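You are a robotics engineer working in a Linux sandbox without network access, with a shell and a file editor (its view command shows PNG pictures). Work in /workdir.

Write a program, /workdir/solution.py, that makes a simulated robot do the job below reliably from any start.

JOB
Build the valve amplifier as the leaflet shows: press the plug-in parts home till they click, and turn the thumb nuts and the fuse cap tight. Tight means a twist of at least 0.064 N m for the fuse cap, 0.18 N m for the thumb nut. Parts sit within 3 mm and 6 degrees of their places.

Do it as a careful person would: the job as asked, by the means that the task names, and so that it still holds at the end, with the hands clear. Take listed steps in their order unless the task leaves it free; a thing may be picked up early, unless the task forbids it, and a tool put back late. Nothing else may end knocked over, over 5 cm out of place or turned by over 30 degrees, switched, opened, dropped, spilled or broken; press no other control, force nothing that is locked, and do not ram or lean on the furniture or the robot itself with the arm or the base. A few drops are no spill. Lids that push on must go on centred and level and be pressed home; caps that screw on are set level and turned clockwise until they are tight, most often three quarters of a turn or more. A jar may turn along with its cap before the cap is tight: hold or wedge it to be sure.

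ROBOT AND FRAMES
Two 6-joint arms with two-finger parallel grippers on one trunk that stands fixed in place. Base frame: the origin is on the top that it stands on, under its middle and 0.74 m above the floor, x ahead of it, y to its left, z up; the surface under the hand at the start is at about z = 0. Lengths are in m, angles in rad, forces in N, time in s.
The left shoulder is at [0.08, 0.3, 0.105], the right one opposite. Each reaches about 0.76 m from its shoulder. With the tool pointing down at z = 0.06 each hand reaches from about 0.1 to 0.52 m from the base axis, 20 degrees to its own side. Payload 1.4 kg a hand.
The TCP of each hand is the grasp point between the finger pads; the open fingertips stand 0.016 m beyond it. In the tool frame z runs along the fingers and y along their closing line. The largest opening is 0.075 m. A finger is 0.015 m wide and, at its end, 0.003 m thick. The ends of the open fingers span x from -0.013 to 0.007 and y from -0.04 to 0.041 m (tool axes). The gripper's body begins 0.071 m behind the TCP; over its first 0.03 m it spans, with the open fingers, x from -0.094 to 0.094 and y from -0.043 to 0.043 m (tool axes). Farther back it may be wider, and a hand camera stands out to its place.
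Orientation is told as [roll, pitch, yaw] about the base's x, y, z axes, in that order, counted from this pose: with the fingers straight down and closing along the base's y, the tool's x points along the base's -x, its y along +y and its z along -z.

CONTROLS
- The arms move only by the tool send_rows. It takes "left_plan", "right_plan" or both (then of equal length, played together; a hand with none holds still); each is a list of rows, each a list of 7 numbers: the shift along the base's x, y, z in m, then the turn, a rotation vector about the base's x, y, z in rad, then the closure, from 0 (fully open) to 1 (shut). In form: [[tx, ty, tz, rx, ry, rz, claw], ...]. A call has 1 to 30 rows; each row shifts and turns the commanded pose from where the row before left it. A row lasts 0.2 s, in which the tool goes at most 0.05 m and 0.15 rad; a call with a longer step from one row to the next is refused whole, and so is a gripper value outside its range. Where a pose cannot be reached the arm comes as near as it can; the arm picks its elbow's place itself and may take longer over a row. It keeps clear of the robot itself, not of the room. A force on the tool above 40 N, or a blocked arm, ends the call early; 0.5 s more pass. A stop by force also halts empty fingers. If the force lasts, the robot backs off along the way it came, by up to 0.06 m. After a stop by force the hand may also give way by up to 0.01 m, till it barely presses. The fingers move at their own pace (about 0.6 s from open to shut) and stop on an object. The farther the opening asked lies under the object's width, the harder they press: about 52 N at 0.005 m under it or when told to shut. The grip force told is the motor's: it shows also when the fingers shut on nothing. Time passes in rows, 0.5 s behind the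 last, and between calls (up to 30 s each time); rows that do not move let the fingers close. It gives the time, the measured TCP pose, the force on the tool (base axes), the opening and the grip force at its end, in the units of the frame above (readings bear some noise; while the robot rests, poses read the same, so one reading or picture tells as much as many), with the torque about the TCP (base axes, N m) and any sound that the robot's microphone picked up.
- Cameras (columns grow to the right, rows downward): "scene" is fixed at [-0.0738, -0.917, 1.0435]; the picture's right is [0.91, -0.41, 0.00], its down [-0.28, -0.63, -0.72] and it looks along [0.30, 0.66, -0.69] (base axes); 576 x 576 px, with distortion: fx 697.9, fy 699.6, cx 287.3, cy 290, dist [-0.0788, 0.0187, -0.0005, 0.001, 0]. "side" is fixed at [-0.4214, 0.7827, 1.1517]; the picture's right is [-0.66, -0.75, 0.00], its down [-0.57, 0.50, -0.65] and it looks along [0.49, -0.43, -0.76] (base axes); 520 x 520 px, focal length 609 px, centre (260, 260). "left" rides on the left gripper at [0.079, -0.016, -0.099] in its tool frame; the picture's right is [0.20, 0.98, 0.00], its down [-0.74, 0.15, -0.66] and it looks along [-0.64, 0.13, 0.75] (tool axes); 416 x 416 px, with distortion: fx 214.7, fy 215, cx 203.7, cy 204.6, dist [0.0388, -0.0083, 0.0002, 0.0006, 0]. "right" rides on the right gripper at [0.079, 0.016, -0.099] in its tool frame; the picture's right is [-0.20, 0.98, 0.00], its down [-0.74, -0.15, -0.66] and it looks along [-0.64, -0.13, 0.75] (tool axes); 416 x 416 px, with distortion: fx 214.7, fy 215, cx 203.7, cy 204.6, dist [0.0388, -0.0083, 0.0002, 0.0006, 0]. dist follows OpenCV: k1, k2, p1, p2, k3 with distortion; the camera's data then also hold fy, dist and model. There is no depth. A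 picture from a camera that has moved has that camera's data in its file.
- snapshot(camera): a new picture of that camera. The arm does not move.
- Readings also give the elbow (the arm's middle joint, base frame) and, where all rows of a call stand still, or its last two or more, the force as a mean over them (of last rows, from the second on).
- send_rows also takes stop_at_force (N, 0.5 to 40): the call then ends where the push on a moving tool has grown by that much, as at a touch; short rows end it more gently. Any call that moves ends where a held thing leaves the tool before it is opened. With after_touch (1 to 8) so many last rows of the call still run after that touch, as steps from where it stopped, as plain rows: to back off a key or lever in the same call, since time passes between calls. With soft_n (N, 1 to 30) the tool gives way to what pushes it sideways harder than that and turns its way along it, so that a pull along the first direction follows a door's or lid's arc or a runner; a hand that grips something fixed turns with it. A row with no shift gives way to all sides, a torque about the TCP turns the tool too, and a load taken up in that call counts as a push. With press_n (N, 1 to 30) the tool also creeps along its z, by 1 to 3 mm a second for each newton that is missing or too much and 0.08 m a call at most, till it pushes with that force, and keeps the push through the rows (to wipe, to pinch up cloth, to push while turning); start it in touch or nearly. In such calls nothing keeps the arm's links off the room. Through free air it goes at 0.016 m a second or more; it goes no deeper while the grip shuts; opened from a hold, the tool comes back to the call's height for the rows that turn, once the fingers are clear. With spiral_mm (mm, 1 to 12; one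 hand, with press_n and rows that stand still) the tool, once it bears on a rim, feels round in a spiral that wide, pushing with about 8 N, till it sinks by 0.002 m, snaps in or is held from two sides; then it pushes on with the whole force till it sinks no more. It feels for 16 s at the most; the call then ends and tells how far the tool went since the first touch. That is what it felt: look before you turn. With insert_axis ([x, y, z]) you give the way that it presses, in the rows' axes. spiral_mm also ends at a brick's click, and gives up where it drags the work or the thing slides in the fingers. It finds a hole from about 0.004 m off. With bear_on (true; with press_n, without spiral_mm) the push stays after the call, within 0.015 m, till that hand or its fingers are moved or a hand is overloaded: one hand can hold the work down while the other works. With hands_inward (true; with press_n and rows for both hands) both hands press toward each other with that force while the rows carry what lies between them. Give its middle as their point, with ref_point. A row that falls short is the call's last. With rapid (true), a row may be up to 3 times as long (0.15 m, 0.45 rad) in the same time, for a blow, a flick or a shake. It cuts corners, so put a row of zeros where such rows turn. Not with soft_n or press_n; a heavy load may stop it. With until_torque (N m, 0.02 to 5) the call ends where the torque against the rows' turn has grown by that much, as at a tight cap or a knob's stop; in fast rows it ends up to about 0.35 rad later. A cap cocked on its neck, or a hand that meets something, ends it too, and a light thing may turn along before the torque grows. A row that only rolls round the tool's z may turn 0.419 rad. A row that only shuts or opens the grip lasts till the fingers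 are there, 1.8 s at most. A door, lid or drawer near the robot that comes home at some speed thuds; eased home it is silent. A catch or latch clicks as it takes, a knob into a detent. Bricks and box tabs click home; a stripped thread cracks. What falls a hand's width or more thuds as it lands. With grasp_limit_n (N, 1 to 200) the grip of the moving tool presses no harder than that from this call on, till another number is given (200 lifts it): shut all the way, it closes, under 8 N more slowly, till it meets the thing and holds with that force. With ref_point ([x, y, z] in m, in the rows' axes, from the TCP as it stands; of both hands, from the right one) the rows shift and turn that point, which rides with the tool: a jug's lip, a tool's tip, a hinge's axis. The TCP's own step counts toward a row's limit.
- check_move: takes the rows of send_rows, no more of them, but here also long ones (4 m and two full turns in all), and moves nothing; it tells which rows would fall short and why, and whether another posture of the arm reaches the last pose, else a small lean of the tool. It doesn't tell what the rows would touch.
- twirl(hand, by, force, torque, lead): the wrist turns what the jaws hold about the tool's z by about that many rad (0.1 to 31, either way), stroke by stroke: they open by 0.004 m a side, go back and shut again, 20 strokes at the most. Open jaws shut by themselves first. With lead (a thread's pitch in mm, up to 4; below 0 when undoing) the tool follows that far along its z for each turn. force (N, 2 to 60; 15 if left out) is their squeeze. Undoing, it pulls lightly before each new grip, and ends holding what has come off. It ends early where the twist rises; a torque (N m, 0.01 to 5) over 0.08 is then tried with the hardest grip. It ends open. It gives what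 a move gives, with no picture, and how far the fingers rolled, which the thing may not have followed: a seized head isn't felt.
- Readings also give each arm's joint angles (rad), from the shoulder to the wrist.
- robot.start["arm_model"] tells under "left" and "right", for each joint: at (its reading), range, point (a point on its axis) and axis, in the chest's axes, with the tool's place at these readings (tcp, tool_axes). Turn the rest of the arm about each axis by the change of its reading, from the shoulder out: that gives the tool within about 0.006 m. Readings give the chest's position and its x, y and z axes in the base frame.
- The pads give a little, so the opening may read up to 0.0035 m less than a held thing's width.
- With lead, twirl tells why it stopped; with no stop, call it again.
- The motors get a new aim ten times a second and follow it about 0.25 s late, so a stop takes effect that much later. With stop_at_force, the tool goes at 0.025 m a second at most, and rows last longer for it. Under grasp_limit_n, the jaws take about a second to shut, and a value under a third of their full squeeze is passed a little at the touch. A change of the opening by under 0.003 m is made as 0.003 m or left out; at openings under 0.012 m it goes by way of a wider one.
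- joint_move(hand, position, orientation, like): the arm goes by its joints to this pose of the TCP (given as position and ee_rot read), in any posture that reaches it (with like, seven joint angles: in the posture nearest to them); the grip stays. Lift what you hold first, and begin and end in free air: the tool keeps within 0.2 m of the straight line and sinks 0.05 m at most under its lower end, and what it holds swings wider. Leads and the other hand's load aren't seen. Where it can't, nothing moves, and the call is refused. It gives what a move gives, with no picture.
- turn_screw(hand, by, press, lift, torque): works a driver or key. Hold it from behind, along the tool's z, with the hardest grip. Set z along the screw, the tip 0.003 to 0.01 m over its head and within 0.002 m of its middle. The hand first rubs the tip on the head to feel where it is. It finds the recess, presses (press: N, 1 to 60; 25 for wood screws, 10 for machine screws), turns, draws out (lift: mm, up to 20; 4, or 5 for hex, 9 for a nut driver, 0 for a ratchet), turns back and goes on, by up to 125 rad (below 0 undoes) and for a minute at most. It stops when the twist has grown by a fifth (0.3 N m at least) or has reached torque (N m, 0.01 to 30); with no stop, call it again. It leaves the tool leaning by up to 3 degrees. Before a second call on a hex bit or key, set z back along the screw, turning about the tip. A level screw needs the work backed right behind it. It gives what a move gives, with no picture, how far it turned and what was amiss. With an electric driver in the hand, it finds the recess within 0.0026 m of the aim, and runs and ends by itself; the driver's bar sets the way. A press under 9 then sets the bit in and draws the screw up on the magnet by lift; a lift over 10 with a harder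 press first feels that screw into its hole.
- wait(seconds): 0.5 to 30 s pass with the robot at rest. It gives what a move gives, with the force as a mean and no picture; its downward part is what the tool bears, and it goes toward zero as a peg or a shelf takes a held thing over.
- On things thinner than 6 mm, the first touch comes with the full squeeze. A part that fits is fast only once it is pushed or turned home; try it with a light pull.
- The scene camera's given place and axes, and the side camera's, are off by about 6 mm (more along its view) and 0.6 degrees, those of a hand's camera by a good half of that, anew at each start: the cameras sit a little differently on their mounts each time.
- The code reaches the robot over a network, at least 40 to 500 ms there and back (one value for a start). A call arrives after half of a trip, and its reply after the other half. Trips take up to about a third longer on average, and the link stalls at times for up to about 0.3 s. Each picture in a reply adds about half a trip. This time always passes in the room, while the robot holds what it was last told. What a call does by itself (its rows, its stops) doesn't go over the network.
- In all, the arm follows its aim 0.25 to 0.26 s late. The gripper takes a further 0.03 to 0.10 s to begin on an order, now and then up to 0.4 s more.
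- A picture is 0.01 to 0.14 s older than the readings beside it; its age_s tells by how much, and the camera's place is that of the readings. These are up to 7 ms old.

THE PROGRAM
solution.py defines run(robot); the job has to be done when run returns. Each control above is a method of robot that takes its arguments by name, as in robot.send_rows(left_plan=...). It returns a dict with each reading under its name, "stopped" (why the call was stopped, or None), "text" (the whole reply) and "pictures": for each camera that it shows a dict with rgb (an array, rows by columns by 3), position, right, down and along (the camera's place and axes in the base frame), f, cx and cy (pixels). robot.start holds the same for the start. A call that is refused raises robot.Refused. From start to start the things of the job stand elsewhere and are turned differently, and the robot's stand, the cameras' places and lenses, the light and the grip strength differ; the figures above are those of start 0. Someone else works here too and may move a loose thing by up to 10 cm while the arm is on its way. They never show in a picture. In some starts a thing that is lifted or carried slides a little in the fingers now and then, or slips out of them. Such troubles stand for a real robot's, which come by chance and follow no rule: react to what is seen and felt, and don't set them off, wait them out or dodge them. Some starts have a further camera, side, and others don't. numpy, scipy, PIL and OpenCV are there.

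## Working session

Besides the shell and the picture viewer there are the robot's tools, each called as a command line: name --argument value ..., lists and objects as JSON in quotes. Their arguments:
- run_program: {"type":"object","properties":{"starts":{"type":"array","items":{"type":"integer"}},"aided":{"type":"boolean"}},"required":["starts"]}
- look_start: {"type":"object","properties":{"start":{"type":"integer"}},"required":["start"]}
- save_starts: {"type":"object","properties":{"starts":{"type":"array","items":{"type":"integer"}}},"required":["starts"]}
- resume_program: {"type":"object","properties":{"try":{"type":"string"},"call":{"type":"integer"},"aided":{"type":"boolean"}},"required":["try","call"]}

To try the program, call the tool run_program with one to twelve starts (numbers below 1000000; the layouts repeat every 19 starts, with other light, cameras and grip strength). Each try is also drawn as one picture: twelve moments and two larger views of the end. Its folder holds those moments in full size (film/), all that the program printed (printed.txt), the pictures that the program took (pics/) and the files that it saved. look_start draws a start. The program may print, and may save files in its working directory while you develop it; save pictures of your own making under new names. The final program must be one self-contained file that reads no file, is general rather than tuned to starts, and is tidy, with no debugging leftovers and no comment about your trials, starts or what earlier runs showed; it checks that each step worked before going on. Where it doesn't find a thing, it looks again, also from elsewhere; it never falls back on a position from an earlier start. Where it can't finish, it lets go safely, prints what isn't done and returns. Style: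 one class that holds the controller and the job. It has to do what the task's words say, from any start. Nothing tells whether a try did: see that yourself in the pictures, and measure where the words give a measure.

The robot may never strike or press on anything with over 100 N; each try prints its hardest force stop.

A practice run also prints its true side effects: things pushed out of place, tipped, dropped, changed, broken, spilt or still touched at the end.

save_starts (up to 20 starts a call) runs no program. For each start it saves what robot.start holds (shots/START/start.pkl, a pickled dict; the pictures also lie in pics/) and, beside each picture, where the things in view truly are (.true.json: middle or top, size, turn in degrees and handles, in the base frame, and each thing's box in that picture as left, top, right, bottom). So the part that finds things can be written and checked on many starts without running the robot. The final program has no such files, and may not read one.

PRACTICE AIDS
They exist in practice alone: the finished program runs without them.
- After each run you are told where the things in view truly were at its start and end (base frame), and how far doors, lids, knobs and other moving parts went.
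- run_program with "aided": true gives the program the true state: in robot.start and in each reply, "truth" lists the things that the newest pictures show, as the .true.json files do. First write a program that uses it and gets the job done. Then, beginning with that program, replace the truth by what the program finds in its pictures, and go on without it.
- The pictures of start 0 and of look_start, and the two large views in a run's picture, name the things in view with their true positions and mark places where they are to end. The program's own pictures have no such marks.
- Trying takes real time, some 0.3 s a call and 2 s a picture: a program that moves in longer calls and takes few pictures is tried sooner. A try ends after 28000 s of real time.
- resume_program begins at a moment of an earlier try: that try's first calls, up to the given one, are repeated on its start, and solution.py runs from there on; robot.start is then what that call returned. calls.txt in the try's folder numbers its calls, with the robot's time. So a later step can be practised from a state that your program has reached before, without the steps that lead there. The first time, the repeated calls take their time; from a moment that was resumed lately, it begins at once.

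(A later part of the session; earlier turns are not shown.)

```bash
cd /workdir; cat src/55_find.py src/60_handle.py
```

```text
    # ------------------------------------------------------------ finding the parts

    def loose(self, kind=None):
        """The parts, of one kind or of all, that are neither fitted nor held."""
        return [item for item in self.things if item.kind in PARTS and kind in (None, item.kind) and not item.fitted
                and all(item is not arm.load for arm in self.arms.values())]

    def forget(self, items):
        self.things = [item for item in self.things if all(item is not gone for gone in items)]

    def mat_grid(self, cell, z, border=0., middle=None, radius=None):
        """A grid over the mat less a border, or over what lies round a point of it."""
        low, high = TABLE + self.room.T[:2, 3] + [[border], [-border]]
        if middle is not None:
            middle = np.clip(middle[:2], low, high)
            low, high = np.maximum(low, middle - radius), np.minimum(high, middle + radius)
        return plane_grid(low, high, cell, z)

    def views_of(self, spots, wanted=1., earlier=()):
        """Takes one view after another, till all these spots are seen as clearly as wanted."""
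        big = [item for item in self.things if item.kind in ("chassis", "stand")]
        spots = spots.reshape(-1, 3)
        spots = spots[gap_to_solids(spots, 0, solids_of(big)) > .01]
        lack = np.maximum(wanted - sum((clarity_in(without(view, big), spots) for view in earlier), np.zeros(len(spots))), 0)
        owner, views = np.where(spots[:, 1] > 0, *HANDS), list(earlier)
        for hand in HANDS:
            postures, cameras = self.lookouts(hand, .165, 4000)
            local, shown = self.in_sight(hand, cameras, spots)
            hopes = (shown * clarity(cameras[:, None, :3, 3], local[..., 2], spots)).astype(np.float32)
            for _ in range(25):
                gains = np.minimum(hopes, lack) @ (lack * ((owner == hand) | (hand == HANDS[1])))
                some = np.argsort(-gains / (1 + 2 * np.linalg.norm((postures - self.posture(hand)) * LEVERS, axis=1)))[:100]
                some = some[self.is_clear(hand, postures[some], .03)]
                if not len(some) or gains[some[0]] < 1.2 * wanted:
                    break
                views.append(self.look_from(hand, postures[some[0]], .025))
                lack = np.maximum(lack - clarity_in(without(views[-1], big), spots), 0)
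                hopes[:, hopes[some[0]] > 0] *= .85
                hopes[some[0]] = 0
        return views

    def survey(self):
        """Looks the whole mat over and notes anew everything that lies on it; more closely where a part is missing."""
        views = []
        for wanted in (1., 2.):
            views = self.views_of(self.mat_grid(.03, .01, .06), wanted, views)
            self.forget(self.loose())
            self.find_furniture(views)
            self.take_stock(views, self.mat_grid(.002, .01, .03))
            self.check_stock()
            if all(self.surplus(kind) == 0 for kind in PARTS):
                break

    def look_round(self, at, radius):
        """Notes anew the round parts that lie near a point."""
        views = self.views_of(self.mat_grid(radius / 4, .01, .06, at, radius), 2.)
        self.forget([item for item in self.loose() if item.kind in ROUND and abs(centre(item) - at)[:2].max() < radius])
        self.take_stock(views, self.mat_grid(.002, .01, .03, at, radius + .06))

    def search(self, item):
        """Looks for a part round where it was, and then everywhere."""
        if item.kind in ROUND:
            self.look_round(centre(item), .13)
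            self.check_stock()
        if item.kind not in ROUND or self.surplus(item.kind) < 0:
            self.survey()

    def surplus(self, kind):
        """How many more loose parts of a kind are noted than are still to be fitted."""
        return sum(item.kind == kind for item in self.things) - len(PARTS[kind].places)

    def check_stock(self):
        """Looks again at the parts of each kind of which there seem to be too many, and sorts out mistaken ones."""
        for item in sorted(self.loose(), key=lambda item: item.gain):
            if self.surplus(item.kind) > 0 and any(item is other for other in self.things):
                self.look_round(centre(item), .05)
        swaps = [(rival.gain / item.gain, item, rival) for item in self.loose() for rival in item.rivals]
        for likeness, item, rival in sorted(swaps, key=lambda swap: -swap[0]):
            if likeness > .6 and self.surplus(item.kind) > 0 > self.surplus(rival.kind):
                vars(item).update(vars(rival))
        for item in sorted(self.loose(), key=lambda item: item.gain):
            if self.surplus(item.kind) > 0:
                self.forget([item])

    def find_furniture(self, views):
        """Notes the leaflet, the rack with the fuse in it, and the guard, which comes on a cradle."""
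        self.forget([item for item in self.things if item.kind in ("leaflet", "rack")])
        grid = self.mat_grid(.005, 0, .04)[:, 96:]
        odd = votes([without(view, self.about(None)) for view in views], grid, unlike_mat)
        _, T = best_rectangle(odd, grid, (.2, .42), np.arange(-20, 21, 2) * DEG)
        self.things.append(thing("leaflet", T @ shift(-.1) @ LEAFLET_LEAN))
        known, grid = [item for item in self.about(None) if item.kind != "cradle"], self.mat_grid(.004, .018, .04)
        warm = votes([without(view, known) for view in views], grid, lambda tint: warmth(tint) > .9)
        score, T = best_rectangle(warm, grid, (.19, .12), np.arange(0, 180, 3) * DEG)
        if score > .5:
            fits = [fit_edges(thing("rack", T @ turn(Z, half)), best_views(views, T[:3, 3], 5), known, T,
                              [0, 0, .05, .005, .005, 0]) for half in (0, np.pi)]
            self.things.append(thing("rack", max(fits, key=lambda fit: fit.share).T))
            if self.surplus("fuse") < 0:
                self.things.append(thing("fuse", self.things[-1].T @ FUSE_IN_RACK))
        score, T = best_rectangle(warm, grid, (.316, .046), np.arange(0, 180, 2) * DEG)
        if score > .5 and self.surplus("guard") < 0:
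            fits = [fit_edges(thing("guard", T @ shift(z=height)), best_views(views, T[:3, 3], 6), known, T,
                              [0, 0, .05, .005, .005, .001], (10, 6, 4, 2, 2)) for height in (0, CRADLE)]
            self.things.append(thing("guard", max(fits, key=lambda fit: fit.share).T))
            if self.things[-1].T[2, 3] > CRADLE / 2:
                self.forget([item for item in self.things if item.kind == "cradle"])
                self.things.append(thing("cradle", self.things[-1].T @ shift(z=-CRADLE)))

    def take_stock(self, views, grid):
        """Notes the round parts that the views show on this grid and that are not known yet."""
        odd = votes([without(view, self.about(None)) for view in views], grid, unlike_mat)
        waiting = blobs(odd > .4, grid)
        while waiting:
            blob = waiting.pop(0)
            at = blob.grid[blob.cells].mean(0)
            others = [item for item in self.about(None) if np.linalg.norm(centre(item) - at) < np.linalg.norm(item.shape.half) + .15]
            if gap_to_solids(blob.grid[blob.cells], 0, solids_of(others)).max() > .008:
                item = identify(blob, ROUND, views, others)
                self.note("blob", blob, item)
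                if item:
                    self.things.append(item)
                    waiting += blobs(blob.cells & (gap_to_solids(blob.grid, 0, solids_of([item])) > .004), blob.grid)

    def close_view(self, T):
        """A view of the point T from near by, and as far as can be along its z."""
        point, options = T[:3, 3], []
        for hand in HANDS:
            postures, cameras = self.lookouts(hand, .07, 40000, .6)
            local, shown = self.in_sight(hand, cameras, point + .025 * np.array([X, Y, -X, -Y]))
            to = unit(cameras[:, :3, 3] - point)
            worth = shown.all(1) * (np.minimum(to @ T[:3, 2], .7) + .1) * (to[:, 2] > .5) / np.maximum(local[..., 2].mean(1), .13)
            some = np.argsort(-worth)[:150]
            for k in some[self.is_clear(hand, postures[some], .02)][:30]:
                eye = cameras[k, :3, 3]
                if worth[k] > 0 and cast(self.about(None), eye, (point - eye)[None])[0][0] > .88:
                    options.append((worth[k] - np.linalg.norm((postures[k] - self.posture(hand)) * LEVERS), hand, postures[k]))
        if not options:
            raise RuntimeError("no camera gets a close view")
        return self.look_from(*max(options, key=lambda option: option[0])[1:])

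    def inspect(self, item):
        """Looks at the ends of a lying part till it is clear which is its foot."""
        evidence, others = .2 * (item.kind != "can"), self.about(item)
        for _ in range(3):
            views = [self.close_view(T) for T in ends_of(item)]
            if refine(item, views, others, (.006, .002)).density < .4:
                raise RuntimeError(f"the {item.kind} is not where it was")
            if not PARTS[item.kind].glass:
                item.T = fit_edges(item, views, others, pose(None, centre(item)), [0, 0, .1, .004, .004, .001], (5, 3, 2)).T
            evidence += right_way_round(item, views, others)
            self.note("ends", item.kind, evidence)
            if abs(evidence) > .5:
                break
        if evidence < 0:
            item.T = turned_round(item).T
            refine(item, views, others)
        item.known_end = True

    # ------------------------------------------------------------ taking and passing on

    def rate_lines(self, hand, lines, width, skip=(), slack=False):
        """What speaks against each of these lines of tool poses: tight gaps and joints near their limits.

        A plan keeps a little in reserve; with slack, that is used up.
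        """
        q = self.reach(hand, lines)
        room = joint_margin(q - self.arms[hand].model.zero).min(-1)
        rates, some = np.full(len(lines), np.inf), room > (0 if slack else .04)
        links = [part[:len(LINK_BALLS)] for part in self.other_balls(hand, PARKED)]
        gaps = self.gaps(hand, q[some], self.surroundings(skip), width, other=links, floor=-.006).min(-2)
        crowding = (np.maximum(1 - gaps / .008, 0) ** 2).sum(-1) / 3
        rates[some] = np.where(gaps.min(-1) > -.003 * slack, crowding + 2 * np.maximum(1 - room[some] / .25, 0) ** 2, np.inf)
        return rates

    def plan_pick(self, hand, item, grasps, costs, slack=False):
        """The best way to take a thing from where it is: its cost, the grasp and the opening."""
        best = Record(hand=hand, cost=np.inf)
        for spare, cost in ((.022, 0), (.014, .3), (.008, .9)):
            width = min(PARTS[item.kind].width + spare, OPEN)
            back = clear_of_mat(item.T @ grasps, width)
            held = grasps @ shifts(-Z, back)
            rates = costs + cost + (np.maximum(back - .007, 0) / .005) ** 2
            fair = np.nonzero((back < .0135) & (abs(held[:, 2, 1]) * .04 < spare))[0]
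            for some in np.array_split(fair[np.argsort(rates[fair])], len(fair) // 200 + 1):
                some = some[rates[some] < best.cost]
                if len(some):
                    tools = (item.T @ held[some])[:, None]
                    lines = np.concatenate([tools @ shifts(-Z, (0, .015, .045)), shift(z=LIFT) @ tools], 1)
                    totals = rates[some] + self.rate_lines(hand, lines, width, [item], slack)
                    if totals.min() < best.cost:
                        best = Record(hand=hand, cost=totals.min(), held=held[some[totals.argmin()]], width=width)
        return best

    def rate_place(self, hand, kind, tools, slack=False):
        """What speaks against fitting a part with these poses of the tool, which are given for the part at height zero."""
        spec = PARTS[kind]
        heights = np.linspace(spec.seat, max(spec.over + .014, spec.seat + clearing(kind)), 5)
        lines = shifts(Z, heights) @ tools[..., None, :, :]
        return self.rate_lines(hand, lines.reshape(-1, 5, 4, 4), spec.width + .012, slack=slack).reshape(tools.shape[:-2])

    def plan_route(self, item, fits):
        """The best way to take a part such that it gets to its place; fits tells what each top grasp costs there."""
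        plans = [Record(cost=np.inf)]
        for hand in HANDS:
            if item.T[2, 2] > .7:
                plans.append(self.plan_pick(hand, item, *all_round(item.kind, top_grasps(item.kind)[0], fits[hand])))
            elif lies(item) and PARTS[item.kind].inset:
                grasps, costs = foot_grasps(hand, item.kind)
                plans.append(self.plan_pick(hand, item, grasps, (costs + fits[OTHER[hand]]).min(1)))
        return min(plans, key=lambda plan: plan.cost)

    def close_on(self, hand, item):
        """Shuts the fingers on a part, which centres it between them and turns it square to them."""
        arm, spec = self.arms[hand], PARTS[item.kind]
        self.set_fingers(hand, 0, grasp_limit_n=200)
        if abs(arm.width - spec.width) > .004:
            raise RuntimeError(f"the {hand} hand missed the {item.kind}")
        grip, flat = inverse(self.tool(hand)) @ item.T, np.array([1, 0, 1])
        pinched = -grip[:3, 3] @ grip[:3, 2]
        grip = along(grip[:3, 2] * flat, apply(grip, pinched * Z) * flat, grip[:3, 0] * (flat if item.kind == "guard" else 1))
        arm.load, arm.grip, arm.taken = item, *[grip @ shift(z=-pinched)] * 2

    def close_in(self, hand, T):
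        """Takes the open fingers slowly round a part."""
        if not self.glide(hand, T, rest=1, stop_at_force=25):
            raise RuntimeError(f"something is in the way of the {hand} hand")
        self.settle(hand, T, tries=2)

    def locate(self, item, view):
        """Measures in a close view where a part is; tells whether it is still there."""
        others, doubt = self.about(item), .004
        if item.kind == "fuse":
            rack = next(other for other in others if other.kind == "rack")
            fit = fit_edges(rack, [view], self.about(rack), item.T, [0, 0, .02, .004, .004, .001], (8, 5, 3, 2))
            self.note("rack", item.kind, fit)
            if fit.share < .4:
                return False
            rack.T, item.T, doubt = fit.T, fit.T @ FUSE_IN_RACK, .0005
        elif item.kind in ROUND:
            match = refine(item, [view], others)
            self.note("locate", item.kind, (round(match.density, 2), round(match.seen, 2)))
            if match.density < .4:
                return False
        fit = fit_edges(item, [view], others, pose(None, centre(item)),
                        [0, 0, .1 * (lies(item) or item.kind == "guard"), doubt, doubt, .0005], (8, 5, 3, 2))
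        self.note("pick fit", item.kind, fit)
        item.T = fit.T
        return item.kind != "guard" or fit.share > .4

    def pick_up(self, item, plan):
        hand, arm = plan.hand, self.arms[plan.hand]
        arm.claw, arm.trim = 1 - plan.width / OPEN, np.eye(4)
        if not self.locate(item, self.look_from(hand, self.reach(hand, item.T @ plan.held @ shift(z=-.045)), .012)):
            raise RuntimeError(f"the {item.kind} is not where it was")
        self.close_in(hand, item.T @ plan.held)
        self.close_on(hand, item)
        self.glide(hand, shift(z=LIFT) @ self.tool(hand), rest=2)
        self.check_load(hand, self.look(hand))

    def holds(self, hand):
        arm = self.arms[hand]
        return arm.load is not None and abs(arm.width - PARTS[arm.load.kind].width) < .004

    def check_load(self, hand, view):
        """Measures how the part sits in the fingers."""
        arm, tool = self.arms[hand], self.tool(hand)
        if not self.holds(hand):
            raise RuntimeError(f"the {arm.load.kind} slipped out of the {hand} hand")
        fit = fit_edges(thing(arm.load.kind, tool @ arm.taken), [view], self.about(arm.load), tool @ shift(z=.008),
                        [.01, .02, .01, .0012, .0007, .001], (8, 5, 3, 2))
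        self.note("in hand", arm.load.kind, fit)
        if not PARTS[arm.load.kind].glass:
            arm.load.T, arm.grip = fit.T, inverse(tool) @ fit.T

    def plan_meeting(self, giver, grasps, costs):
        """The giver's posture and the taker's grasp for passing a part on in the air."""
        taker, arm = OTHER[giver], self.arms[giver]
        width, links = PARTS[arm.load.kind].width, len(LINK_BALLS)
        grasps, costs = meeting_grasps(giver, arm.grip, arm.load.kind, grasps, costs)
        some = np.nonzero(np.isfinite(costs))[0]
        q = self.random.uniform(LOWER + .25, UPPER - .25, (60000, 6))
        q[:, 0] = -SIDE[giver] * self.random.uniform(.2, 1.6, len(q))
        tools = link_frames(self.root(giver), q)[:, 6]
        x, y, z = tools[:, :3, 3].T
        good = (x > .1) & (x < .48) & (abs(y) < .2) & (z > .1) & (z < .33)
        q, tools = q[good], tools[good]
        poses = tools[:, None] @ arm.grip @ grasps[some]
        room = np.minimum(*[joint_margin(self.reach(taker, poses @ shift(z=-back))) for back in (0, .045)])
        room = np.minimum(room, joint_margin(self.reach(giver, tools @ shift(z=-.04)))[:, None])
        far = np.linalg.norm((q - self.posture(giver)) * LEVERS, axis=1)
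        rates = np.where(room > .15, costs[some] + (far + 3 * tools[:, 2, 3])[:, None] - 2 * np.minimum(room, .35), np.inf)
        solids, load = self.surroundings(), self.load_balls(arm.load, arm.grip)
        for index in np.argsort(rates, axis=None)[:400]:
            i, k = np.unravel_index(index, rates.shape)
            if np.isinf(rates[i, k]):
                break
            give = self.reach(giver, tools[i] @ shifts(-Z, (0, .04)))
            take = self.reach(taker, poses[i, k] @ shifts(-Z, (0, .045)))
            if self.clearance(giver, give, solids, width, load).min() > .025 < self.clearance(taker, take, solids).min():
                (a, r), (b, s) = self.balls(giver, give[0]), self.balls(taker, take[0])
                apart = cdist(a, b) - r[:, None] - s
                if min(apart[:links].min(), apart[:, :links].min()) > .035:
                    return q[i], grasps[some[k]]
        raise RuntimeError(f"the hands cannot meet to pass on the {arm.load.kind}")

    def hand_over(self, giver, grasps, costs):
        taker, item = OTHER[giver], self.arms[giver].load
        posture, held = self.plan_meeting(giver, grasps, costs)
        self.park(taker)
        self.travel(giver, posture, rest=1)
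        self.check_load(giver, self.look(giver))
        self.arms[taker].claw = 1 - min(PARTS[item.kind].width + .022, OPEN) / OPEN
        self.travel(taker, self.reach(taker, item.T @ held @ shift(z=-.045)), rest=2)
        self.close_in(taker, item.T @ held)
        self.close_on(taker, item)
        self.let_go(giver, self.tool(giver) @ shift(z=-.04))
        self.check_load(taker, self.look(taker))

    def let_go(self, hand, away, spare=.014):
        arm = self.arms[hand]
        arm.load = None
        self.set_fingers(hand, min(arm.width + spare, OPEN))
        self.glide(hand, away)

    def plan_spot(self, hand, fits=None):
        """The tool's pose that sets the held part down on a free spot of the mat; with fits, one from where it gets on best."""
        arm = self.arms[hand]
        kind = arm.load.kind
        width, balls, solids = PARTS[kind].width + .014, balls_of(arm.load), self.surroundings()
        spots = self.mat_grid(.02, 0, .08).reshape(-1, 3)
        spots = self.random.permutation(spots[(spots[:, 0] < .45) & (np.linalg.norm(spots - ROOT[hand], axis=1) < .55)])
        rest = lying(kind) if PARTS[kind].inset else np.eye(4)
        poses = np.array([planar(x, y, self.random.uniform(0, 2 * np.pi)) @ rest for x, y, _ in spots])
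        centres = balls[:, :3] @ poses[:, :3, :3].transpose(0, 2, 1) + poses[:, None, :3, 3]
        rim = (np.diff(TABLE, axis=0) / 2 - abs(centres[..., :2] - self.room.T[:2, 3] - TABLE.mean(0))).min(2)
        room = np.minimum(gap_to_solids(centres, balls[:, 3], solids, .06), rim - .03).min(1)
        best = Record(cost=np.inf)
        for count, k in enumerate(np.argsort(self.random.random(len(poses)) * .06 - room)[:300]):
            if best.cost < 1.5 + count / 40:
                break
            tools = poses[k] @ spins(kind) @ inverse(arm.grip)
            tools = tools[tools[:, 2, 2] < -.5]
            if room[k] > .012 and len(tools):
                sunk = clear_of_mat(tools, width)
                rates = self.rate_lines(hand, shifts(Z, (0, .015, .04)) @ shifts(Z, sunk)[:, None] @ tools[:, None], width)
                rates += self.rate_lines(hand, (tools @ shift(z=-.04))[:, None], width) + ((sunk - sunk.min()) / (1.5 * MM)) ** 2
                if rates.min() < best.cost:
                    cost = rates.min() + 20 * (.06 - room[k]) + (self.plan_route(thing(kind, poses[k]), fits).cost if fits else 0)
                    if cost < best.cost:
                        best = Record(cost=cost, T=shift(z=sunk[rates.argmin()]) @ tools[rates.argmin()])
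        self.note("spot", kind, (round(best.cost, 1), count))
        return best.T if np.isfinite(best.cost) else fits and self.plan_spot(hand)

    def set_down(self, hand, fits=None):
        item, T = self.arms[hand].load, self.plan_spot(hand, fits)
        if T is None:
            raise RuntimeError(f"no room on the mat for the {item.kind}")
        self.travel(hand, self.reach(hand, shift(z=.04) @ T))
        self.glide(hand, T, pace=.2, rest=1)
        self.settle(hand, T, tries=1)
        rest = along(item.T[:3, 2] * [1, 1, 0], centre(item), Z) if lies(item) else along(Z, centre(item), item.T[:3, 0])
        rest[2, 3] = item.shape.half[0 if lies(item) else 2]
        self.let_go(hand, self.tool(hand) @ shift(z=-.04))
        item.T = rest @ shift(*-item.shape.middle)

    def relay(self, item, fits):
        """Moves a part to a spot from which it gets to its place."""
        for slack in (False, True):
            plan = min((self.plan_pick(hand, item, *any_grasps(item), slack) for hand in HANDS), key=lambda plan: plan.cost)
            self.note("relay", item.kind, (plan.hand, round(plan.cost, 1)))
            if np.isfinite(plan.cost):
                self.pick_up(item, plan)
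                return self.set_down(plan.hand, fits)
        raise RuntimeError(f"no hand gets hold of the {item.kind}")

    def fetch(self, kind, place):
        """Gets a part into a hand that can fit it, and gives that hand."""
        grasps, costs = top_grasps(kind)
        fits = {hand: costs + self.rate_place(hand, kind, place @ spins(kind)[:, None] @ grasps).min(0) for hand in HANDS}
        least = min(fit.min() for fit in fits.values())
        self.note("fits", kind, {hand: (int(fit.argmin()), round(fit.min(), 1)) for hand, fit in fits.items()})
        if np.isinf(least):
            raise RuntimeError(f"no hand has room at the {kind}'s place")
        for moves in range(8):
            if not self.loose(kind):
                self.survey()
            if not self.loose(kind):
                raise RuntimeError(f"no {kind} is to be seen")
            plan, item = min(((self.plan_route(item, fits), item) for item in self.loose(kind)), key=lambda pair: pair[0].cost)
            self.in_work = item
            self.note("route", kind, (getattr(plan, "hand", None), round(plan.cost, 1)))
            if lies(item) and PARTS[kind].inset and not item.known_end:
                self.inspect(item)
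            elif plan.cost > least + 3 + moves:
                self.relay(item, fits)
            else:
                passing = lies(item)
                self.pick_up(item, plan)
                if passing:
                    self.hand_over(plan.hand, grasps, fits[OTHER[plan.hand]])
                return OTHER[plan.hand] if passing else plan.hand
        raise RuntimeError(f"the {kind} does not get into a fitting grasp")
```

```bash
cd /workdir; cat src/70_fit.py src/80_job.py; cat dev/devlib.py dev/xlib.py dev/x14.py
```

```text
    # ------------------------------------------------------------ fitting

    def sight(self, hand):
        """Looks, and trims the arm's place so that the chassis is where the camera sees it."""
        view, arm = self.look(hand), self.arms[hand]
        fit = fit_edges(self.chassis, [view], self.about(self.chassis), view.T, [.005] * 3 + [.0012] * 3, (5, 3, 2, 2))
        self.note("sight", hand, fit)
        if fit.share > .45:
            correction = self.chassis.T @ inverse(fit.T)
            arm.trim, view.T = correction @ arm.trim, correction @ view.T
            self.read(self.reply)
        return view

    def aim_at(self, hand, seat):
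        """The tool's pose, nearest to its present one, that puts the held part at this pose."""
        arm = self.arms[hand]
        side = arm.load.T[:3, 0]
        if arm.load.kind == "guard":
            side = seat[:3, 0] * np.sign(seat[:3, 0] @ side)
        return along(seat[:3, 2], seat[:3, 3], side) @ inverse(arm.grip)

    def height(self, hand):
        """The height of the held part's foot, or of the empty hand's TCP."""
        return (self.arms[hand].load.T if self.arms[hand].load else self.tool(hand))[2, 3]

    def bring(self, hand, place):
        """Takes the held part to hover over its place, turned so that the hand has room all the way down."""
        arm = self.arms[hand]
        kind = arm.load.kind
        tools = place @ spins(kind, 90) @ inverse(arm.grip)
        rates, tools = self.rate_place(hand, kind, tools, slack=True), shift(z=PARTS[kind].over + .014) @ tools
        rates += .1 * abs(np.nan_to_num(self.reach(hand, tools)[:, 5]))
        self.note("bring", kind, round(rates.min(), 1))
        if np.isinf(rates.min()):
            raise RuntimeError(f"the {hand} hand has no room at the {kind}'s place")
        self.park(OTHER[hand])
        self.travel(hand, self.reach(hand, tools[rates.argmin()]), rest=2)
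        for hover in (.008, .004):
            self.check_load(hand, self.sight(hand))
            T = self.aim_at(hand, shift(z=PARTS[kind].over + hover) @ place)
            self.glide(hand, T, pace=.4, rest=1)
        self.settle(hand, T, arm.grip[2, 3], .5 * MM)

    def lower(self, hand, T, floor):
        """Lets the held part down till it bears on something or its foot is at floor, and gives its height.

        T is the tool's pose with the foot at height zero.
        """
        goal = self.height(hand)
        while goal > floor and self.height(hand) < goal + 2.3 * MM:
            goal -= 2 * MM
            if not self.drive(hand, [self.reach_or_fail(hand, shift(z=goal) @ T)], pace=.15, rest=1, touch=True):
                break
        return self.height(hand)

    def rub(self, hand, place, ahead):
        """Slides the held part to and fro on what it bears on, lane by lane; tells whether it dropped."""
        arm, T, level = self.arms[hand], self.aim_at(hand, place), self.height(hand)
        sweep, across, pulls = PARTS[arm.load.kind].sweep, np.cross(Z, ahead), [2., 2.]
        for count, lane in enumerate((0, .2, -.2, -.4, 0, .4, .6, .2, -.3, -.6, -.8, -.4, .4, .8, 1, -1)):
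            spot = sweep * ((-1) ** count * (1 + count / 24) * ahead + lane * across)
            way = unit(spot - (arm.load.T - place)[:3, 3] * [1, 1, 0])
            self.bear(hand, pose(None, spot + level * Z) @ T, pulls[count % 2] * way - 10 * Z, pace=.2)
            end = (arm.load.T - place)[:3, 3]
            self.slid(count, pulls[count % 2], end @ ahead, end @ across, end[2] - level)
            if end[2] < level - 1.6 * MM or self.clicked:
                return True
            pulls[count % 2] = np.clip(pulls[count % 2] + 300 * (spot - end) @ way, 0, 8)
        return False

    def slide_down(self, hand, place):
        """Takes a part that has entered its place down till it bears on something, and gives its height."""
        T, spec = self.aim_at(hand, place), PARTS[self.arms[hand].load.kind]
        if spec.rest + .009 < self.height(hand) and spec.over == spec.entry:
            self.glide(hand, shift(z=spec.rest + .006) @ T, rest=1, stop_at_force=25)
        return self.lower(hand, T, spec.rest - .009)

    def feel_in(self, hand, place):
        """Sets the held part down beside the mouth of its place and works it in; tells whether it got down."""
        T, spec = self.aim_at(hand, place), PARTS[self.arms[hand].load.kind]
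        ahead = unit(T[:3, 0] * [1, 1, 0])
        beside, deep = pose(None, -spec.sweep * ahead) @ T, spec.entry - (.009 if spec.glass else .0035)
        self.glide(hand, shift(z=spec.entry + .003) @ beside, pace=.3, rest=1)
        entered = self.lower(hand, beside, deep - .003) < deep
        self.trace(hand, "set down", place)
        for way in (ahead, np.cross(Z, ahead), -np.cross(Z, ahead)):
            if not (entered or self.clicked or self.rub(hand, place, way)):
                return False
            if self.clicked or self.slide_down(hand, place) < spec.rest + (.006 if spec.glass else .003) or self.clicked:
                return True
            self.trace(hand, "stuck", place)
            entered = False
        return False

    def press(self, hand, T, forces, tip):
        """Bears down ever harder with the point tip beyond the TCP, till something clicks; T is the tool's pose at no height."""
        for force in forces:
            if not self.clicked:
                self.bear(hand, shift(z=self.tool(hand)[2, 3] - T[2, 3]) @ T, -force * Z, tip)
                self.trace(hand, "press %d" % force, T)
        return self.clicked

    def release(self, hand, place):
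        """Eases off, lets the part go where it is, and lifts the hand clear of it."""
        item = self.arms[hand].load
        self.drive(hand, [self.posture(hand)], pace=.3)
        item.T, item.fitted = along(Z, place[:3, 3] + PARTS[item.kind].seat * Z, item.T[:3, 0]), True
        self.let_go(hand, shift(z=clearing(item.kind)) @ self.tool(hand), .012)

    def withdraw(self, hand):
        """Eases off and lifts the held part out of its place."""
        self.drive(hand, [self.posture(hand)], pace=.3)
        rise = PARTS[self.arms[hand].load.kind].over + .012 - self.height(hand)
        self.glide(hand, shift(z=max(rise, .006)) @ self.tool(hand), pace=.3, rest=1)

    def insert(self, hand, place):
        """Puts the held part into its place, presses it home if it is a plug-in part, and lets it go."""
        arm = self.arms[hand]
        item, spec = arm.load, PARTS[arm.load.kind]
        for _ in range(3):
            self.bring(hand, place)
            self.clicked = False
            down = self.feel_in(hand, place)
            self.trace(hand, "felt %s" % down, place)
            if spec.fix == "press" and (down or spec.glass):
                self.press(hand, self.aim_at(hand, place), (12, 17, 22, 26), inverse(self.tool(hand)) @ item.T[:, 3])
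            if down or self.clicked:
                return self.release(hand, place)
            self.withdraw(hand)
        raise RuntimeError(f"the {item.kind} does not go into its place")

    def push_home(self, item, place):
        """Presses with both fingertips on the top of a part that has not clicked yet."""
        spec, top = PARTS[item.kind], 2 * item.shape.middle[2]
        leans = np.array([0, -8, -15, 8, 16]) * DEG
        tools = (place @ turns()[:, None] @ np.array([grasp(spec.seat + top, lean, .016) for lean in leans])).reshape(-1, 4, 4)
        width = .5 * spec.width
        rates = [self.rate_lines(hand, shifts(Z, (-.004, .02)) @ tools[:, None], width, [item]) + np.tile(4 * abs(leans), 24) for hand in HANDS]
        if np.isinf(np.min(rates)):
            raise RuntimeError(f"no hand has room to press the {item.kind}")
        side, k = np.unravel_index(np.argmin(rates), np.shape(rates))
        hand, T = HANDS[side], tools[k]
        self.park(OTHER[hand])
        self.set_fingers(hand, width)
        self.travel(hand, self.reach(hand, shift(z=.02) @ T), rest=2)
        self.sight(hand)
        self.glide(hand, shift(z=.008) @ T, rest=1)
        self.settle(hand, shift(z=.008) @ T, .016)
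        self.lower(hand, shift(z=-T[2, 3]) @ T, T[2, 3] - .012)
        self.press(hand, T, (15, 21, 27, 33, 33), [0, 0, .016, 1])
        self.drive(hand, [self.posture(hand)], pace=.3)
        self.glide(hand, shift(z=.02) @ T)
        if not self.clicked:
            raise RuntimeError(f"the {item.kind} does not click home")

    def plan_strokes(self, item, place):
        """The hand and its poses on the longest clear stroke clockwise round a nut or cap at height zero."""
        spec, best = PARTS[item.kind], Record(cost=np.inf)
        grasps, costs = top_grasps(item.kind)
        for hand, (held, cost) in itertools.product(HANDS, zip(grasps, costs)):
            tools = place @ turns(72)[::-1] @ held
            rates = self.rate_lines(hand, shifts(Z, (spec.seat, spec.seat + .008)) @ tools[:, None], spec.width + .012, [item])
            roll = self.reach(hand, shift(z=spec.seat) @ tools)[:, 5]
            good = (rates < 2) & (abs(np.roll(roll, -1) - roll) < .5)
            for first in np.nonzero(good & ~np.roll(good, 1))[0]:
                some = (first + np.arange(np.argmin(np.roll(good, -first)))) % 72
                total = 60 / len(some) + cost / 2 + rates[some].mean()
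                if total < best.cost:
                    best = Record(cost=total, hand=hand, tools=tools[some], lean=held)
        if np.isinf(best.cost):
            raise RuntimeError(f"no hand has room to turn the {item.kind}")
        return best

    def tighten(self, item, place):
        """Turns a nut or cap clockwise, stroke by stroke, till it has twice withstood more than the twist asked for."""
        spec, plan = PARTS[item.kind], self.plan_strokes(item, place)
        hand, arm, thread = plan.hand, self.arms[plan.hand], THREADS[item.kind]
        self.note("strokes", hand, (5 * len(plan.tools), tw(plan.lean)))
        self.park(OTHER[hand])
        arm.claw = 1 - (spec.width + .012) / OPEN
        self.travel(hand, self.reach(hand, shift(z=spec.rest + .025) @ plan.tools[0]), rest=2)
        self.sight(hand)
        self.close_in(hand, shift(z=spec.rest) @ plan.tools[0])
        turned, stops = 0., 0
        while True:
            tools = shift(z=max(spec.rest - turned / (2 * np.pi) * thread.pitch, spec.seat)) @ plan.tools
            self.set_fingers(hand, 0, grasp_limit_n=thread.squeeze)
            if abs(arm.width - spec.width) > .003:
                self.set_fingers(hand, spec.width + .012)
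                raise RuntimeError(f"the {hand} hand misses the {item.kind} that it is to turn")
            done = self.drive(hand, self.reach(hand, tools[1:]), pace=.5 if stops else 1, touch=True, until_torque=thread.torque)
            steps = int(np.argmax(tools[:, :3, 0] @ self.tool(hand)[:3, 0]))
            self.stroke(hand, item, done, steps * 5, tools[steps])
            turned, stops = turned + steps * 5 * DEG, 0 if done else 1 + stops * (steps < 9)
            self.drive(hand, [self.reach(hand, tools[steps])], pace=.5)
            self.set_fingers(hand, spec.width + .012)
            if stops == 2 or turned > 2 * np.pi * ((spec.rest - spec.seat) / thread.pitch + 4):
                break
            self.drive(hand, self.reach(hand, tools[steps::-1]), rest=1)
            self.settle(hand, tools[0], tries=1)
        self.glide(hand, shift(z=.03) @ self.tool(hand))
        if stops < 2:
            raise RuntimeError(f"the {item.kind} does not get tight")

    # ------------------------------------------------------------ the job

    def do_step(self, kind, number):
        """Fits one part; where an earlier attempt has got it into its place, only makes it fast."""
        place = self.chassis.T @ shift(*PARTS[kind].places[number])
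        item = self.fitted.get((kind, number))
        if item is None:
            hand = self.fetch(kind, place)
            item = self.arms[hand].load
            self.insert(hand, place)
            self.fitted[kind, number] = item
        if PARTS[kind].fix == "screw":
            self.tighten(item, place)
        elif PARTS[kind].fix == "press" and not self.clicked:
            self.push_home(item, place)


    def free_hands(self):
        """Brings both arms back from whatever they were at: empty fingers draw back, and a held part is set down."""
        self.reply = self.read(self.robot.wait(seconds=1))
        for hand, arm in self.arms.items():
            if not self.holds(hand):
                arm.load = None
                if arm.claw == 1:
                    self.set_fingers(hand, min(arm.width + .014, OPEN))
                back = self.reach(hand, self.tool(hand) @ shifts(-Z, (.015, .03)))
                if not self.is_clear(hand, [self.posture(hand)], .02) and joint_margin(back).min() > 0:
                    self.drive(hand, back, pace=.5)
        for hand, arm in self.arms.items():
            if arm.load:
                self.park(OTHER[hand])
                self.set_down(hand)
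                self.in_work = None

    def recover(self):
        """Frees the hands, and looks for the part that they were at."""
        self.free_hands()
        if self.in_work is not None and not self.in_work.fitted:
            self.search(self.in_work)
        self.in_work = None

    def persist(self, action, *arguments, attempts=8):
        """Tries something again and again, with a recovery after each failure."""
        for attempt in range(attempts):
            try:
                if attempt:
                    self.recover()
                return action(*arguments)
            except (RuntimeError, self.robot.Refused) as trouble:
                self.note("TROUBLE", "", trouble)
                print(f"Trouble: {trouble}.")
        raise RuntimeError("too many failures")

    def run(self):
        steps = list(STEPS)
        try:
            for action in (self.find_chassis, self.calibrate, self.survey):
                self.persist(action)
            while steps:
                self.persist(self.do_step, *steps[0])
                steps.pop(0)
        except RuntimeError:
            print("Not done:", ", ".join(f"{kind} {number + 1}" for kind, number in steps))
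        for action, arguments in ((self.free_hands, ()), (self.park, ("left",)), (self.park, ("right",))):
            try:
                action(*arguments)
            except (RuntimeError, self.robot.Refused) as trouble:
                print(f"Trouble: {trouble}.")


def run(robot):
    Builder(robot).run()

# ======== development only
import pickle, time, json
np.set_printoptions(precision=1, suppress=True, linewidth=200)
class Spy:
    def __init__(s, robot):
        s._r = robot; s.Refused=getattr(robot,'Refused',KeyError); s.start = robot.start; s.calls = []; s.n = 0; s.last = robot.start; s.f = open('calls_log.txt', 'w')
    def __getattr__(s, name):
        f = getattr(s._r, name)
        def g(**kw):
            o = f(**kw); s.n += 1; s.last = o
            opts = {k: (v if not k.endswith('_plan') else len(v)) for k, v in kw.items()}
            extra = [l for l in o.get('text', '').split('\n') if not l.startswith(('left', 'right', 'chest', 't:'))]
            odd=[l for l in extra if name!='snapshot' and not l.startswith(('stops so far','heard: snap')) and 'torque grew' not in l and l.strip()]
            if odd: log('   TEXT n',s.n,name,str(odd)[:300])
            print(s.n, 't=%s' % o.get('t'), name, opts, o.get('stopped'), extra if name != 'snapshot' else '', file=s.f, flush=True)
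            return o
        return g
LOG = open('log.txt', 'w')
def log(*a): print(*a, file=LOG, flush=True)
def mm(T): return (np.asarray(T)[:3, 3] * 1e3).round(1)
def tw(T): d = to_twist(T); return np.r_[d[:3] / DEG, d[3:] * 1e3].round(1)
class Stream:
    def __init__(s, name): s.f = open(name, 'wb'); s.n = 0
    def append(s, d): pickle.dump(d, s.f); s.f.flush(); s.n += 1
    def __len__(s): return s.n
class Dev(Builder):
    reply = None
    def __init__(s, robot):
        s.views = Stream('views.pkl'); s.lags = []; s.truth = robot.start.get('truth'); s.tag = ''
        super().__init__(Spy(robot)); s.reply = robot.start
    def look(s, camera):
        v = super().look(camera); o = s.robot.last; s.truth = o.get('truth')
        s.views.append(dict(tag=s.tag, n=s.robot.n, camera=camera, rgb=o['pictures'][camera]['rgb'], lens=vars(v.lens), T=v.T, mat=v.mat, mask=np.packbits(v.mask), truth=s.truth,
                            arms={h: dict(motor=a.motor, way=a.way, width=a.width, tool=s.tool(h), grip=a.grip, load=a.load and a.load.kind, mount=a.model.mount) for h, a in s.arms.items()},
                            things=[(t.kind, t.T) for t in s.things]))
        return v
    def drive(s, hand, *legs, **kw):
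        a = s.arms[hand]; m0, w0 = a.motor, a.way; r = super().drive(hand, *legs, **kw)
        s.lags.append(dict(hand=hand, m0=m0, w0=w0, m1=a.motor, w1=a.way, done=r, n=s.robot.n, err=legs[-1][-1] - s.posture(hand), load=a.load and a.load.kind, F=a.force, M=a.torque, kw=kw)); return r
    def save(s):
        pickle.dump(dict(lags=s.lags), open('dev.pkl', 'wb'))
    def state(s):
        return dict(arms={h: {**vars(a), 'model': vars(a.model), 'load': [id(t) for t in s.things].index(id(a.load)) if a.load else None} for h, a in s.arms.items()},
                    things=[{k: v for k, v in vars(t).items() if k not in ('shape','rivals')} for t in s.things], fitted={k:[id(t) for t in s.things].index(id(v)) for k,v in s.fitted.items()}, cameras=s.cameras, mats=s.mats, lenses={k: vars(l) for k, l in s.lenses.items()})
    def checkpoint(s, name):
        pickle.dump(s.state(), open(f'state_{name}.pkl', 'wb')); log('CHECKPOINT', name, 'call', s.robot.n)
    def restore(s, path):
        d = pickle.load(open(path, 'rb')); s.things = [Record(**{'fitted':False,'known_end':False,'gain':0,'rivals':[],**t}, shape=SHAPES[t['kind']]) for t in d['things']]; s.cameras = d['cameras']; s.lenses = {k: Record(**l) for k, l in d['lenses'].items()}
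        s.chassis = [t for t in s.things if t.kind == 'chassis'][0]; s.room = [t for t in s.things if t.kind == 'room'][0]; s.mats = d.get('mats', s.mats)
        s.fitted={k:s.things[i] for k,i in d.get('fitted',{}).items()}
        for h, a in d['arms'].items():
            s.arms[h] = Record(**{**a, 'model': Record(**a['model']), 'load': None if a['load'] is None else s.things[a['load']]})
def guarded(b, f):
    import traceback
    t = time.time()
    try: f(b)
    except Exception: traceback.print_exc(); log(traceback.format_exc())
    finally: b.save(); print('wall %.0f cpu %.0f calls %d pics %d' % (time.time() - t, time.process_time(), b.robot.n, len(b.views)))
def _note(s, what, kind, fit):
    if what=='blob': return log('  blob', kind.grid[kind.cells].mean(0)[:2]*1e3, int(kind.area*1e6), fit and (fit.kind, int(fit.gain), round(fit.density,2), round(float(fit.T[2,2]))))
    if what=='TROUBLE':
        import traceback; return log('TROUBLE n',s.robot.n,fit,[f.name for f in traceback.extract_tb(fit.__traceback__)][1:])
    if not hasattr(fit,'motion'): return log('  ', what, kind, fit)
    log('  ', what, kind, tw(fit.motion), '%.2f' % fit.share, fit.count)
def _trace(s, hand, what, place, peek=False):
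    a = s.arms[hand]; r = s.reply; t = None
    if not a.load: return log(what,'n',s.robot.n,'z %.1f'%(s.height(hand)*1e3),'F',a.force,'clicked',s.clicked)
    if what.startswith('press'): place=s.place
    s.place=place
    if peek and a.load and s.truth is not None and hasattr(s, 'F'):
        if s.robot.last.get('truth') is None or 'pictures' not in s.robot.last or not s.robot.last['pictures']: s.look(hand)
        t = truth_of(s, a.load.kind, centre(a.load))
    p = apply(inverse(s.chassis.T), place[:3, 3]) * [1, 1, 0] * 1e3
    log(what, 'n', s.robot.n, 'mid', apply(inverse(s.chassis.T), centre(a.load)) * 1e3 - p if a.load else '', 'TR', t and (t[1] - p, t[5], t[7]), 'F', a.force, 'M', np.round(a.torque * 100), 'w %.1f' % (a.width * 1e3),
        [l[:200] for l in r['text'].split('\n') if not l.startswith(('left', 'right', 'chest', 't:'))] or '')
Dev.note = _note; Dev.trace = _trace
def _slid(s, count, pull, x, y, z): print('[%.1fN %.1f %.1f %.1f]' % (pull, x * 1e3, y * 1e3, z * 1e3), end='', file=LOG, flush=True)
Dev.slid = _slid
def _stroke(s, hand, item, done, deg, T):
    a=s.arms[hand]; r=s.reply; log('   stroke',deg,'done',done,'err',tw(inverse(T)@s.tool(hand)),'F',a.force,'M',np.round(a.torque*100),'w %.1f'%(a.width*1e3),r['stopped'] or '',[l for l in r['text'].split('\n') if l.startswith('heard')] or '')
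Dev.stroke=_stroke
NAMES={'ceramic fuse':'fuse','output transformer':'transformer','valve guard':'guard','rectifier valve':'rectifier','screening can':'can','fluted knob':'knob','thumb nut':'nut'}
def truth_things(b,start):
    tr=json.load(open(f'/workdir/shots/{start}/pics/000_scene.true.json'))['things']; c=tr[0]
    F=b.chassis.T@inverse(planar(*c['centre'][:2],c['yaw']*DEG)); b.F=F; out=[]
    for t in tr[1:]:
        k=NAMES.get(t['name'],t['name']); s=SHAPES[k]
        T=pose(None,t['centre'])@turn(Z,t['yaw']*DEG)
        if t['tilt']>45: T=T@turn(Y,np.pi/2)
        out.append(thing(k,F@T@shift(*-s.middle)))
    return out
def truth_of(b,kind,near):
    L=[t for t in (b.truth or []) if NAMES.get(t['name'],t['name'])==kind]
    if not L: return None
    t=min(L,key=lambda t:np.linalg.norm(apply(b.F,t['centre'])-near)); c=b.truth[0]
    C=inverse(planar(*c['centre'][:2],c['yaw']*DEG)) if 'chassis' in c['name'] else inverse(b.chassis.T)@b.F
    return 'truth in chassis',apply(C,t['centre'])*1e3,'world',apply(b.F,t['centre'])*1e3,'tilt',t['tilt'],'yaw',t['yaw'],t.get('foot_top_z')
def rolls(T,h,n=24,tilts=(0,)):
    return np.array([T@turn(Z,a)@shift(z=h)@turn(Y,t*DEG)@DOWN for t in tilts for a in np.arange(n)*2*np.pi/n])
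def choose(b,hand,poses,lift,width,skip,rollpref=0):
    steps=np.array([[shift(z=z)@T for z in np.linspace(.005,lift,4)] for T in poses]); q=b.reach(hand,steps)
    gap=b.clearance(hand,q,b.surroundings(skip),width,None,b.balls(OTHER[hand])).min(1)
    sc=np.minimum(gap,.012)+.004*np.minimum(joint_margin(q).min(1),.2)-.001*abs(np.nan_to_num(q[:,0,5])-rollpref)
    k=int(np.argmax(sc))
    if gap[k]<.001: raise RuntimeError('no grasp')
    return poses[k]
def st(b,hand,tag,T=None):
    a=b.arms[hand]; r=b.reply
    log(tag,'n',b.robot.n,'tool',mm(inverse(b.chassis.T)@b.tool(hand)) if T is None else ('err',tw(inverse(T)@b.tool(hand))),'F',a.force,'M',np.round(a.torque*100),'w %.1f'%(a.width*1e3),'g',r[hand+'_grip_force'],
        [l[:250] for l in r['text'].split('\n') if not l.startswith(('left','right','chest','t:'))] or '')
def pick_up(b,hand,it,h,force,lift=.06,w=None):
    b.tag='pick '+it.kind; w=w or min(OPEN,2*it.shape.half[0]+.025)
    G=choose(b,hand,rolls(it.T,h),lift,w,[it]); b.arms[hand].claw=1-w/OPEN
    b.travel(hand,b.reach(hand,shift(z=lift)@G),rest=2); v=b.look(hand)
    f=fit_edges(it,[v],b.about(it),it.T,[0,0,0,.005,.005,.001],(10,6,3,2)); log('fit',it.kind,tw(f.motion),'%.2f'%f.share,f.count)
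    G=f.T@inverse(it.T)@G; it.T=f.T
    b.glide(hand,G,rest=1); st(b,hand,'at',G); b.settle(hand,G); st(b,hand,'settled',G); b.look(hand)
    b.set_fingers(hand,0,grasp_limit_n=force); st(b,hand,'shut',G); a=b.arms[hand]; a.load=it; a.grip=inverse(b.tool(hand))@it.T; log('grip',tw(a.grip@inverse(DOWN@shift(z=-h))))
    a.grip=DOWN@shift(z=-h); b.glide(hand,shift(z=lift)@G,rest=2); st(b,hand,'lifted'); in_hand(b,hand)
    if b.reply['stopped']: raise RuntimeError('lost')
def in_hand(b,hand,v=None):
    a=b.arms[hand]; v=v or b.look(hand); T=b.tool(hand)
    f=fit_edges(a.load,[v],b.about(a.load),T,[.01,.03,0,.002,.001,.001],(8,5,3,2)); log('in hand',tw(f.motion),'%.2f'%f.share,f.count,'model',apply(inverse(b.chassis.T),centre(a.load))*1e3,'world',centre(a.load)*1e3,truth_of(b,a.load.kind,centre(a.load)))
    return f
def sight(b,hand):
    v=b.look(hand); f=fit_edges(b.chassis,[v],b.about(b.chassis),v.T,[.01]*3+[.002]*3,(5,3,2,2)); a=b.arms[hand]
    M=b.chassis.T@inverse(f.T); T=b.tool(hand); log('sight',tw(inverse(T)@M@T),'%.2f'%f.share,f.count); a.trim=M@a.trim; v.T=M@v.T; b.read(b.reply); return v
def hover(b,hand,S,up,rollpref=0):
    a=b.arms[hand]; it=a.load; b.tag='place '+it.kind; h=a.grip[2,3]
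    G=choose(b,hand,rolls(S,h),up,a.width+.012,[it],rollpref); b.travel(hand,b.reach(hand,shift(z=up+.008)@G)); b.glide(hand,shift(z=up)@G,rest=2)
    in_hand(b,hand,sight(b,hand)); b.settle(hand,shift(z=up)@G); st(b,hand,'hover',shift(z=up)@G); return G
def let_go(b,hand,up=.035):
    a=b.arms[hand]; it=a.load; b.set_fingers(hand,min(OPEN,a.width+.014)); a.load=None; st(b,hand,'opened')
    T=shift(z=up)@b.tool(hand); b.glide(hand,T,rest=2); st(b,hand,'away',T); b.look(hand); log(truth_of(b,it.kind,centre(it))); a.trim=np.eye(4)
def find(b,kind,k=0): return [t for t in b.things if t.kind==kind][k]
def spot(b,x,y,z): return b.chassis.T@shift(x*MM,y*MM,z*MM)
def lying_truth(b,start):
    P=truth_things(b,start)
    for t in P:
        if abs(t.T[2,2])<.5:
            c=centre(t); ax=t.T[:3,2]
            if 'valve' in t.kind: ax=-t.T[:3,1]
            if t.kind=='capacitor': ax=-ax
            t.T=along(ax,c,Z)@shift(*-t.shape.middle)
    return P
def near(b,kind,x,y): return min([t for t in b.things if t.kind==kind],key=lambda t:np.hypot(*(centre(t)[:2]-[x,y])))
def place_of(b,kind,k): return b.chassis.T@shift(*PARTS[kind].places[k])

def setup16(b):
    b.restore('/workdir/runs/006_start16/state_cal.pkl'); b.things+=lying_truth(b,16)
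    b.things+=[thing('leaflet',shift(.58,-.07,0)@turn(Y,.4)),thing('rack',planar(.3475,.245,np.pi/2))]
def scan(b,h,P,span=4,step=.8):
    a=b.arms[h]; K=PARTS[a.load.kind]; b.check_load(h,b.sight(h)); b.glide(h,b.aim_at(h,shift(z=K.entry+.004)@P),rest=1); b.check_load(h,b.sight(h)); b.trace(h,'above',P)
    T0=b.aim_at(h,shift(z=K.entry+.004)@P); c=np.zeros(3); last=None
    for ax in (0,1):
        u=unit(T0[:3,ax]*[1,1,0]); res=[]; good=[]
        for d in np.arange(-span,span+.01,step):
            T=shift(*(c+u*d*MM))@T0; b.glide(h,T,rest=1); b.settle(h,T,a.grip[2,3],.4*MM,1); p0=(a.load.T-P)[:3,3]
            b.glide(h,shift(z=-.008)@b.tool(h),pace=.15,rest=1,touch=True); p=(a.load.T-P)[:3,3]; dz=(b.height(h)-K.entry)*1e3
            res.append('%.1f,%.1f:%.1f'%(p0@u*1e3,p0@np.cross(Z,u)*1e3,dz)); good.append((dz,p0@u))
            b.glide(h,shift(z=K.entry+.004-b.height(h))@b.tool(h))
        log('scan',ax,' '.join(res)); g=np.array(good); m=g[:,0]<g[:,0].min()+1.2; c=c+u*g[m,1].mean()
    T=shift(*c)@T0; b.glide(h,T,rest=1); b.settle(h,T,a.grip[2,3],.4*MM,2); b.look(h); b.trace(h,'best',P)
def press_test(b,h,P,zs=(3,1,-2,-5,-8,-11)):
    a=b.arms[h]; it=a.load; K=PARTS[it.kind]; T=shift(z=-b.height(h))@b.tool(h)
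    for z in zs:
        ok=b.glide(h,shift(z=K.seat+z*MM)@T,pace=.2,rest=2,touch=True); b.trace(h,'press %.0f'%z,P)
        if not ok or 'heard' in b.reply['text']: break
    b.glide(h,shift(z=b.height(h))@T,rest=1); b.let_go(h,shift(z=.05)@b.tool(h)); b.look(h); log(truth_of(b,it.kind,centre(it))); a.trim=np.eye(4)
def sweep(b,h,G,a0,a1,z0,z1,**kw):
    n=int(abs(a1-a0)/.15)+1
    P=np.array([shift(z=z0+(z1-z0)*k/n)@G@turn(Z,a0+(a1-a0)*k/n) for k in range(1,n+1)]); q=b.reach(h,P); assert (joint_margin(q-b.arms[h].model.zero)>0).all(),q
    r=b.drive(h,q,**kw); return r
def tr(b,h,it): b.look(h); t=truth_of(b,it.kind,centre(it)); log('   ',t and (t[1],t[5],t[7],t[8]))
import os
def start_no(): 
    c=os.getcwd(); return int(c.split('start')[-1]) if 'start' in c else int(os.environ.get('ST',0))
def setF(b,robot):
    c=(robot.start.get('truth') or [None])[0]
    if c: b.F=b.chassis.T@inverse(planar(*c['centre'][:2],c['yaw']*DEG))
def step(b,kind,k):
    log('=====',kind,k,'t',b.reply['t']); b.tag=kind; b.checkpoint('%s%d'%(kind.replace(' ',''),k))
    try: b.do_step(kind,k)
    except RuntimeError as e:
        log('TROUBLE',e); print(kind,k,e)
        if 'where it was' not in str(e): raise
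        b.do_step(kind,k)
    if hasattr(b,'F'): tr(b,min(HANDS,key=lambda h:np.linalg.norm(b.tool(h)[:3,3]-centre(b.fitted[kind,k]))),b.fitted[kind,k])

_step=Builder.do_step
def do_step(b,kind,k):
    log('=====',kind,k,'t',b.robot.last.get('t') or b.reply['t']); b.tag=kind
    if not os.path.exists('state_%s%d.pkl'%(kind.replace(' ',''),k)): b.checkpoint('%s%d'%(kind.replace(' ',''),k))
    _step(b,kind,k)
    if hasattr(b,'F'): tr(b,min(HANDS,key=lambda h:np.linalg.norm(b.tool(h)[:3,3]-centre(b.fitted[kind,k]))),b.fitted[kind,k])
_survey=Builder.survey
def survey(b):
    first=not hasattr(b,'surveyed'); b.surveyed=1; b.tag='survey'
    if first: setF(b,b.robot)
    _survey(b); log('SURVEY',{k:b.surplus(k) for k in PARTS if b.surplus(k)})
    if first: b.checkpoint('survey')
Dev.do_step=do_step; Dev.survey=survey
def job(b): b.run(); print('fitted',len(b.fitted))
def run(robot): guarded(Dev(robot), job)
```

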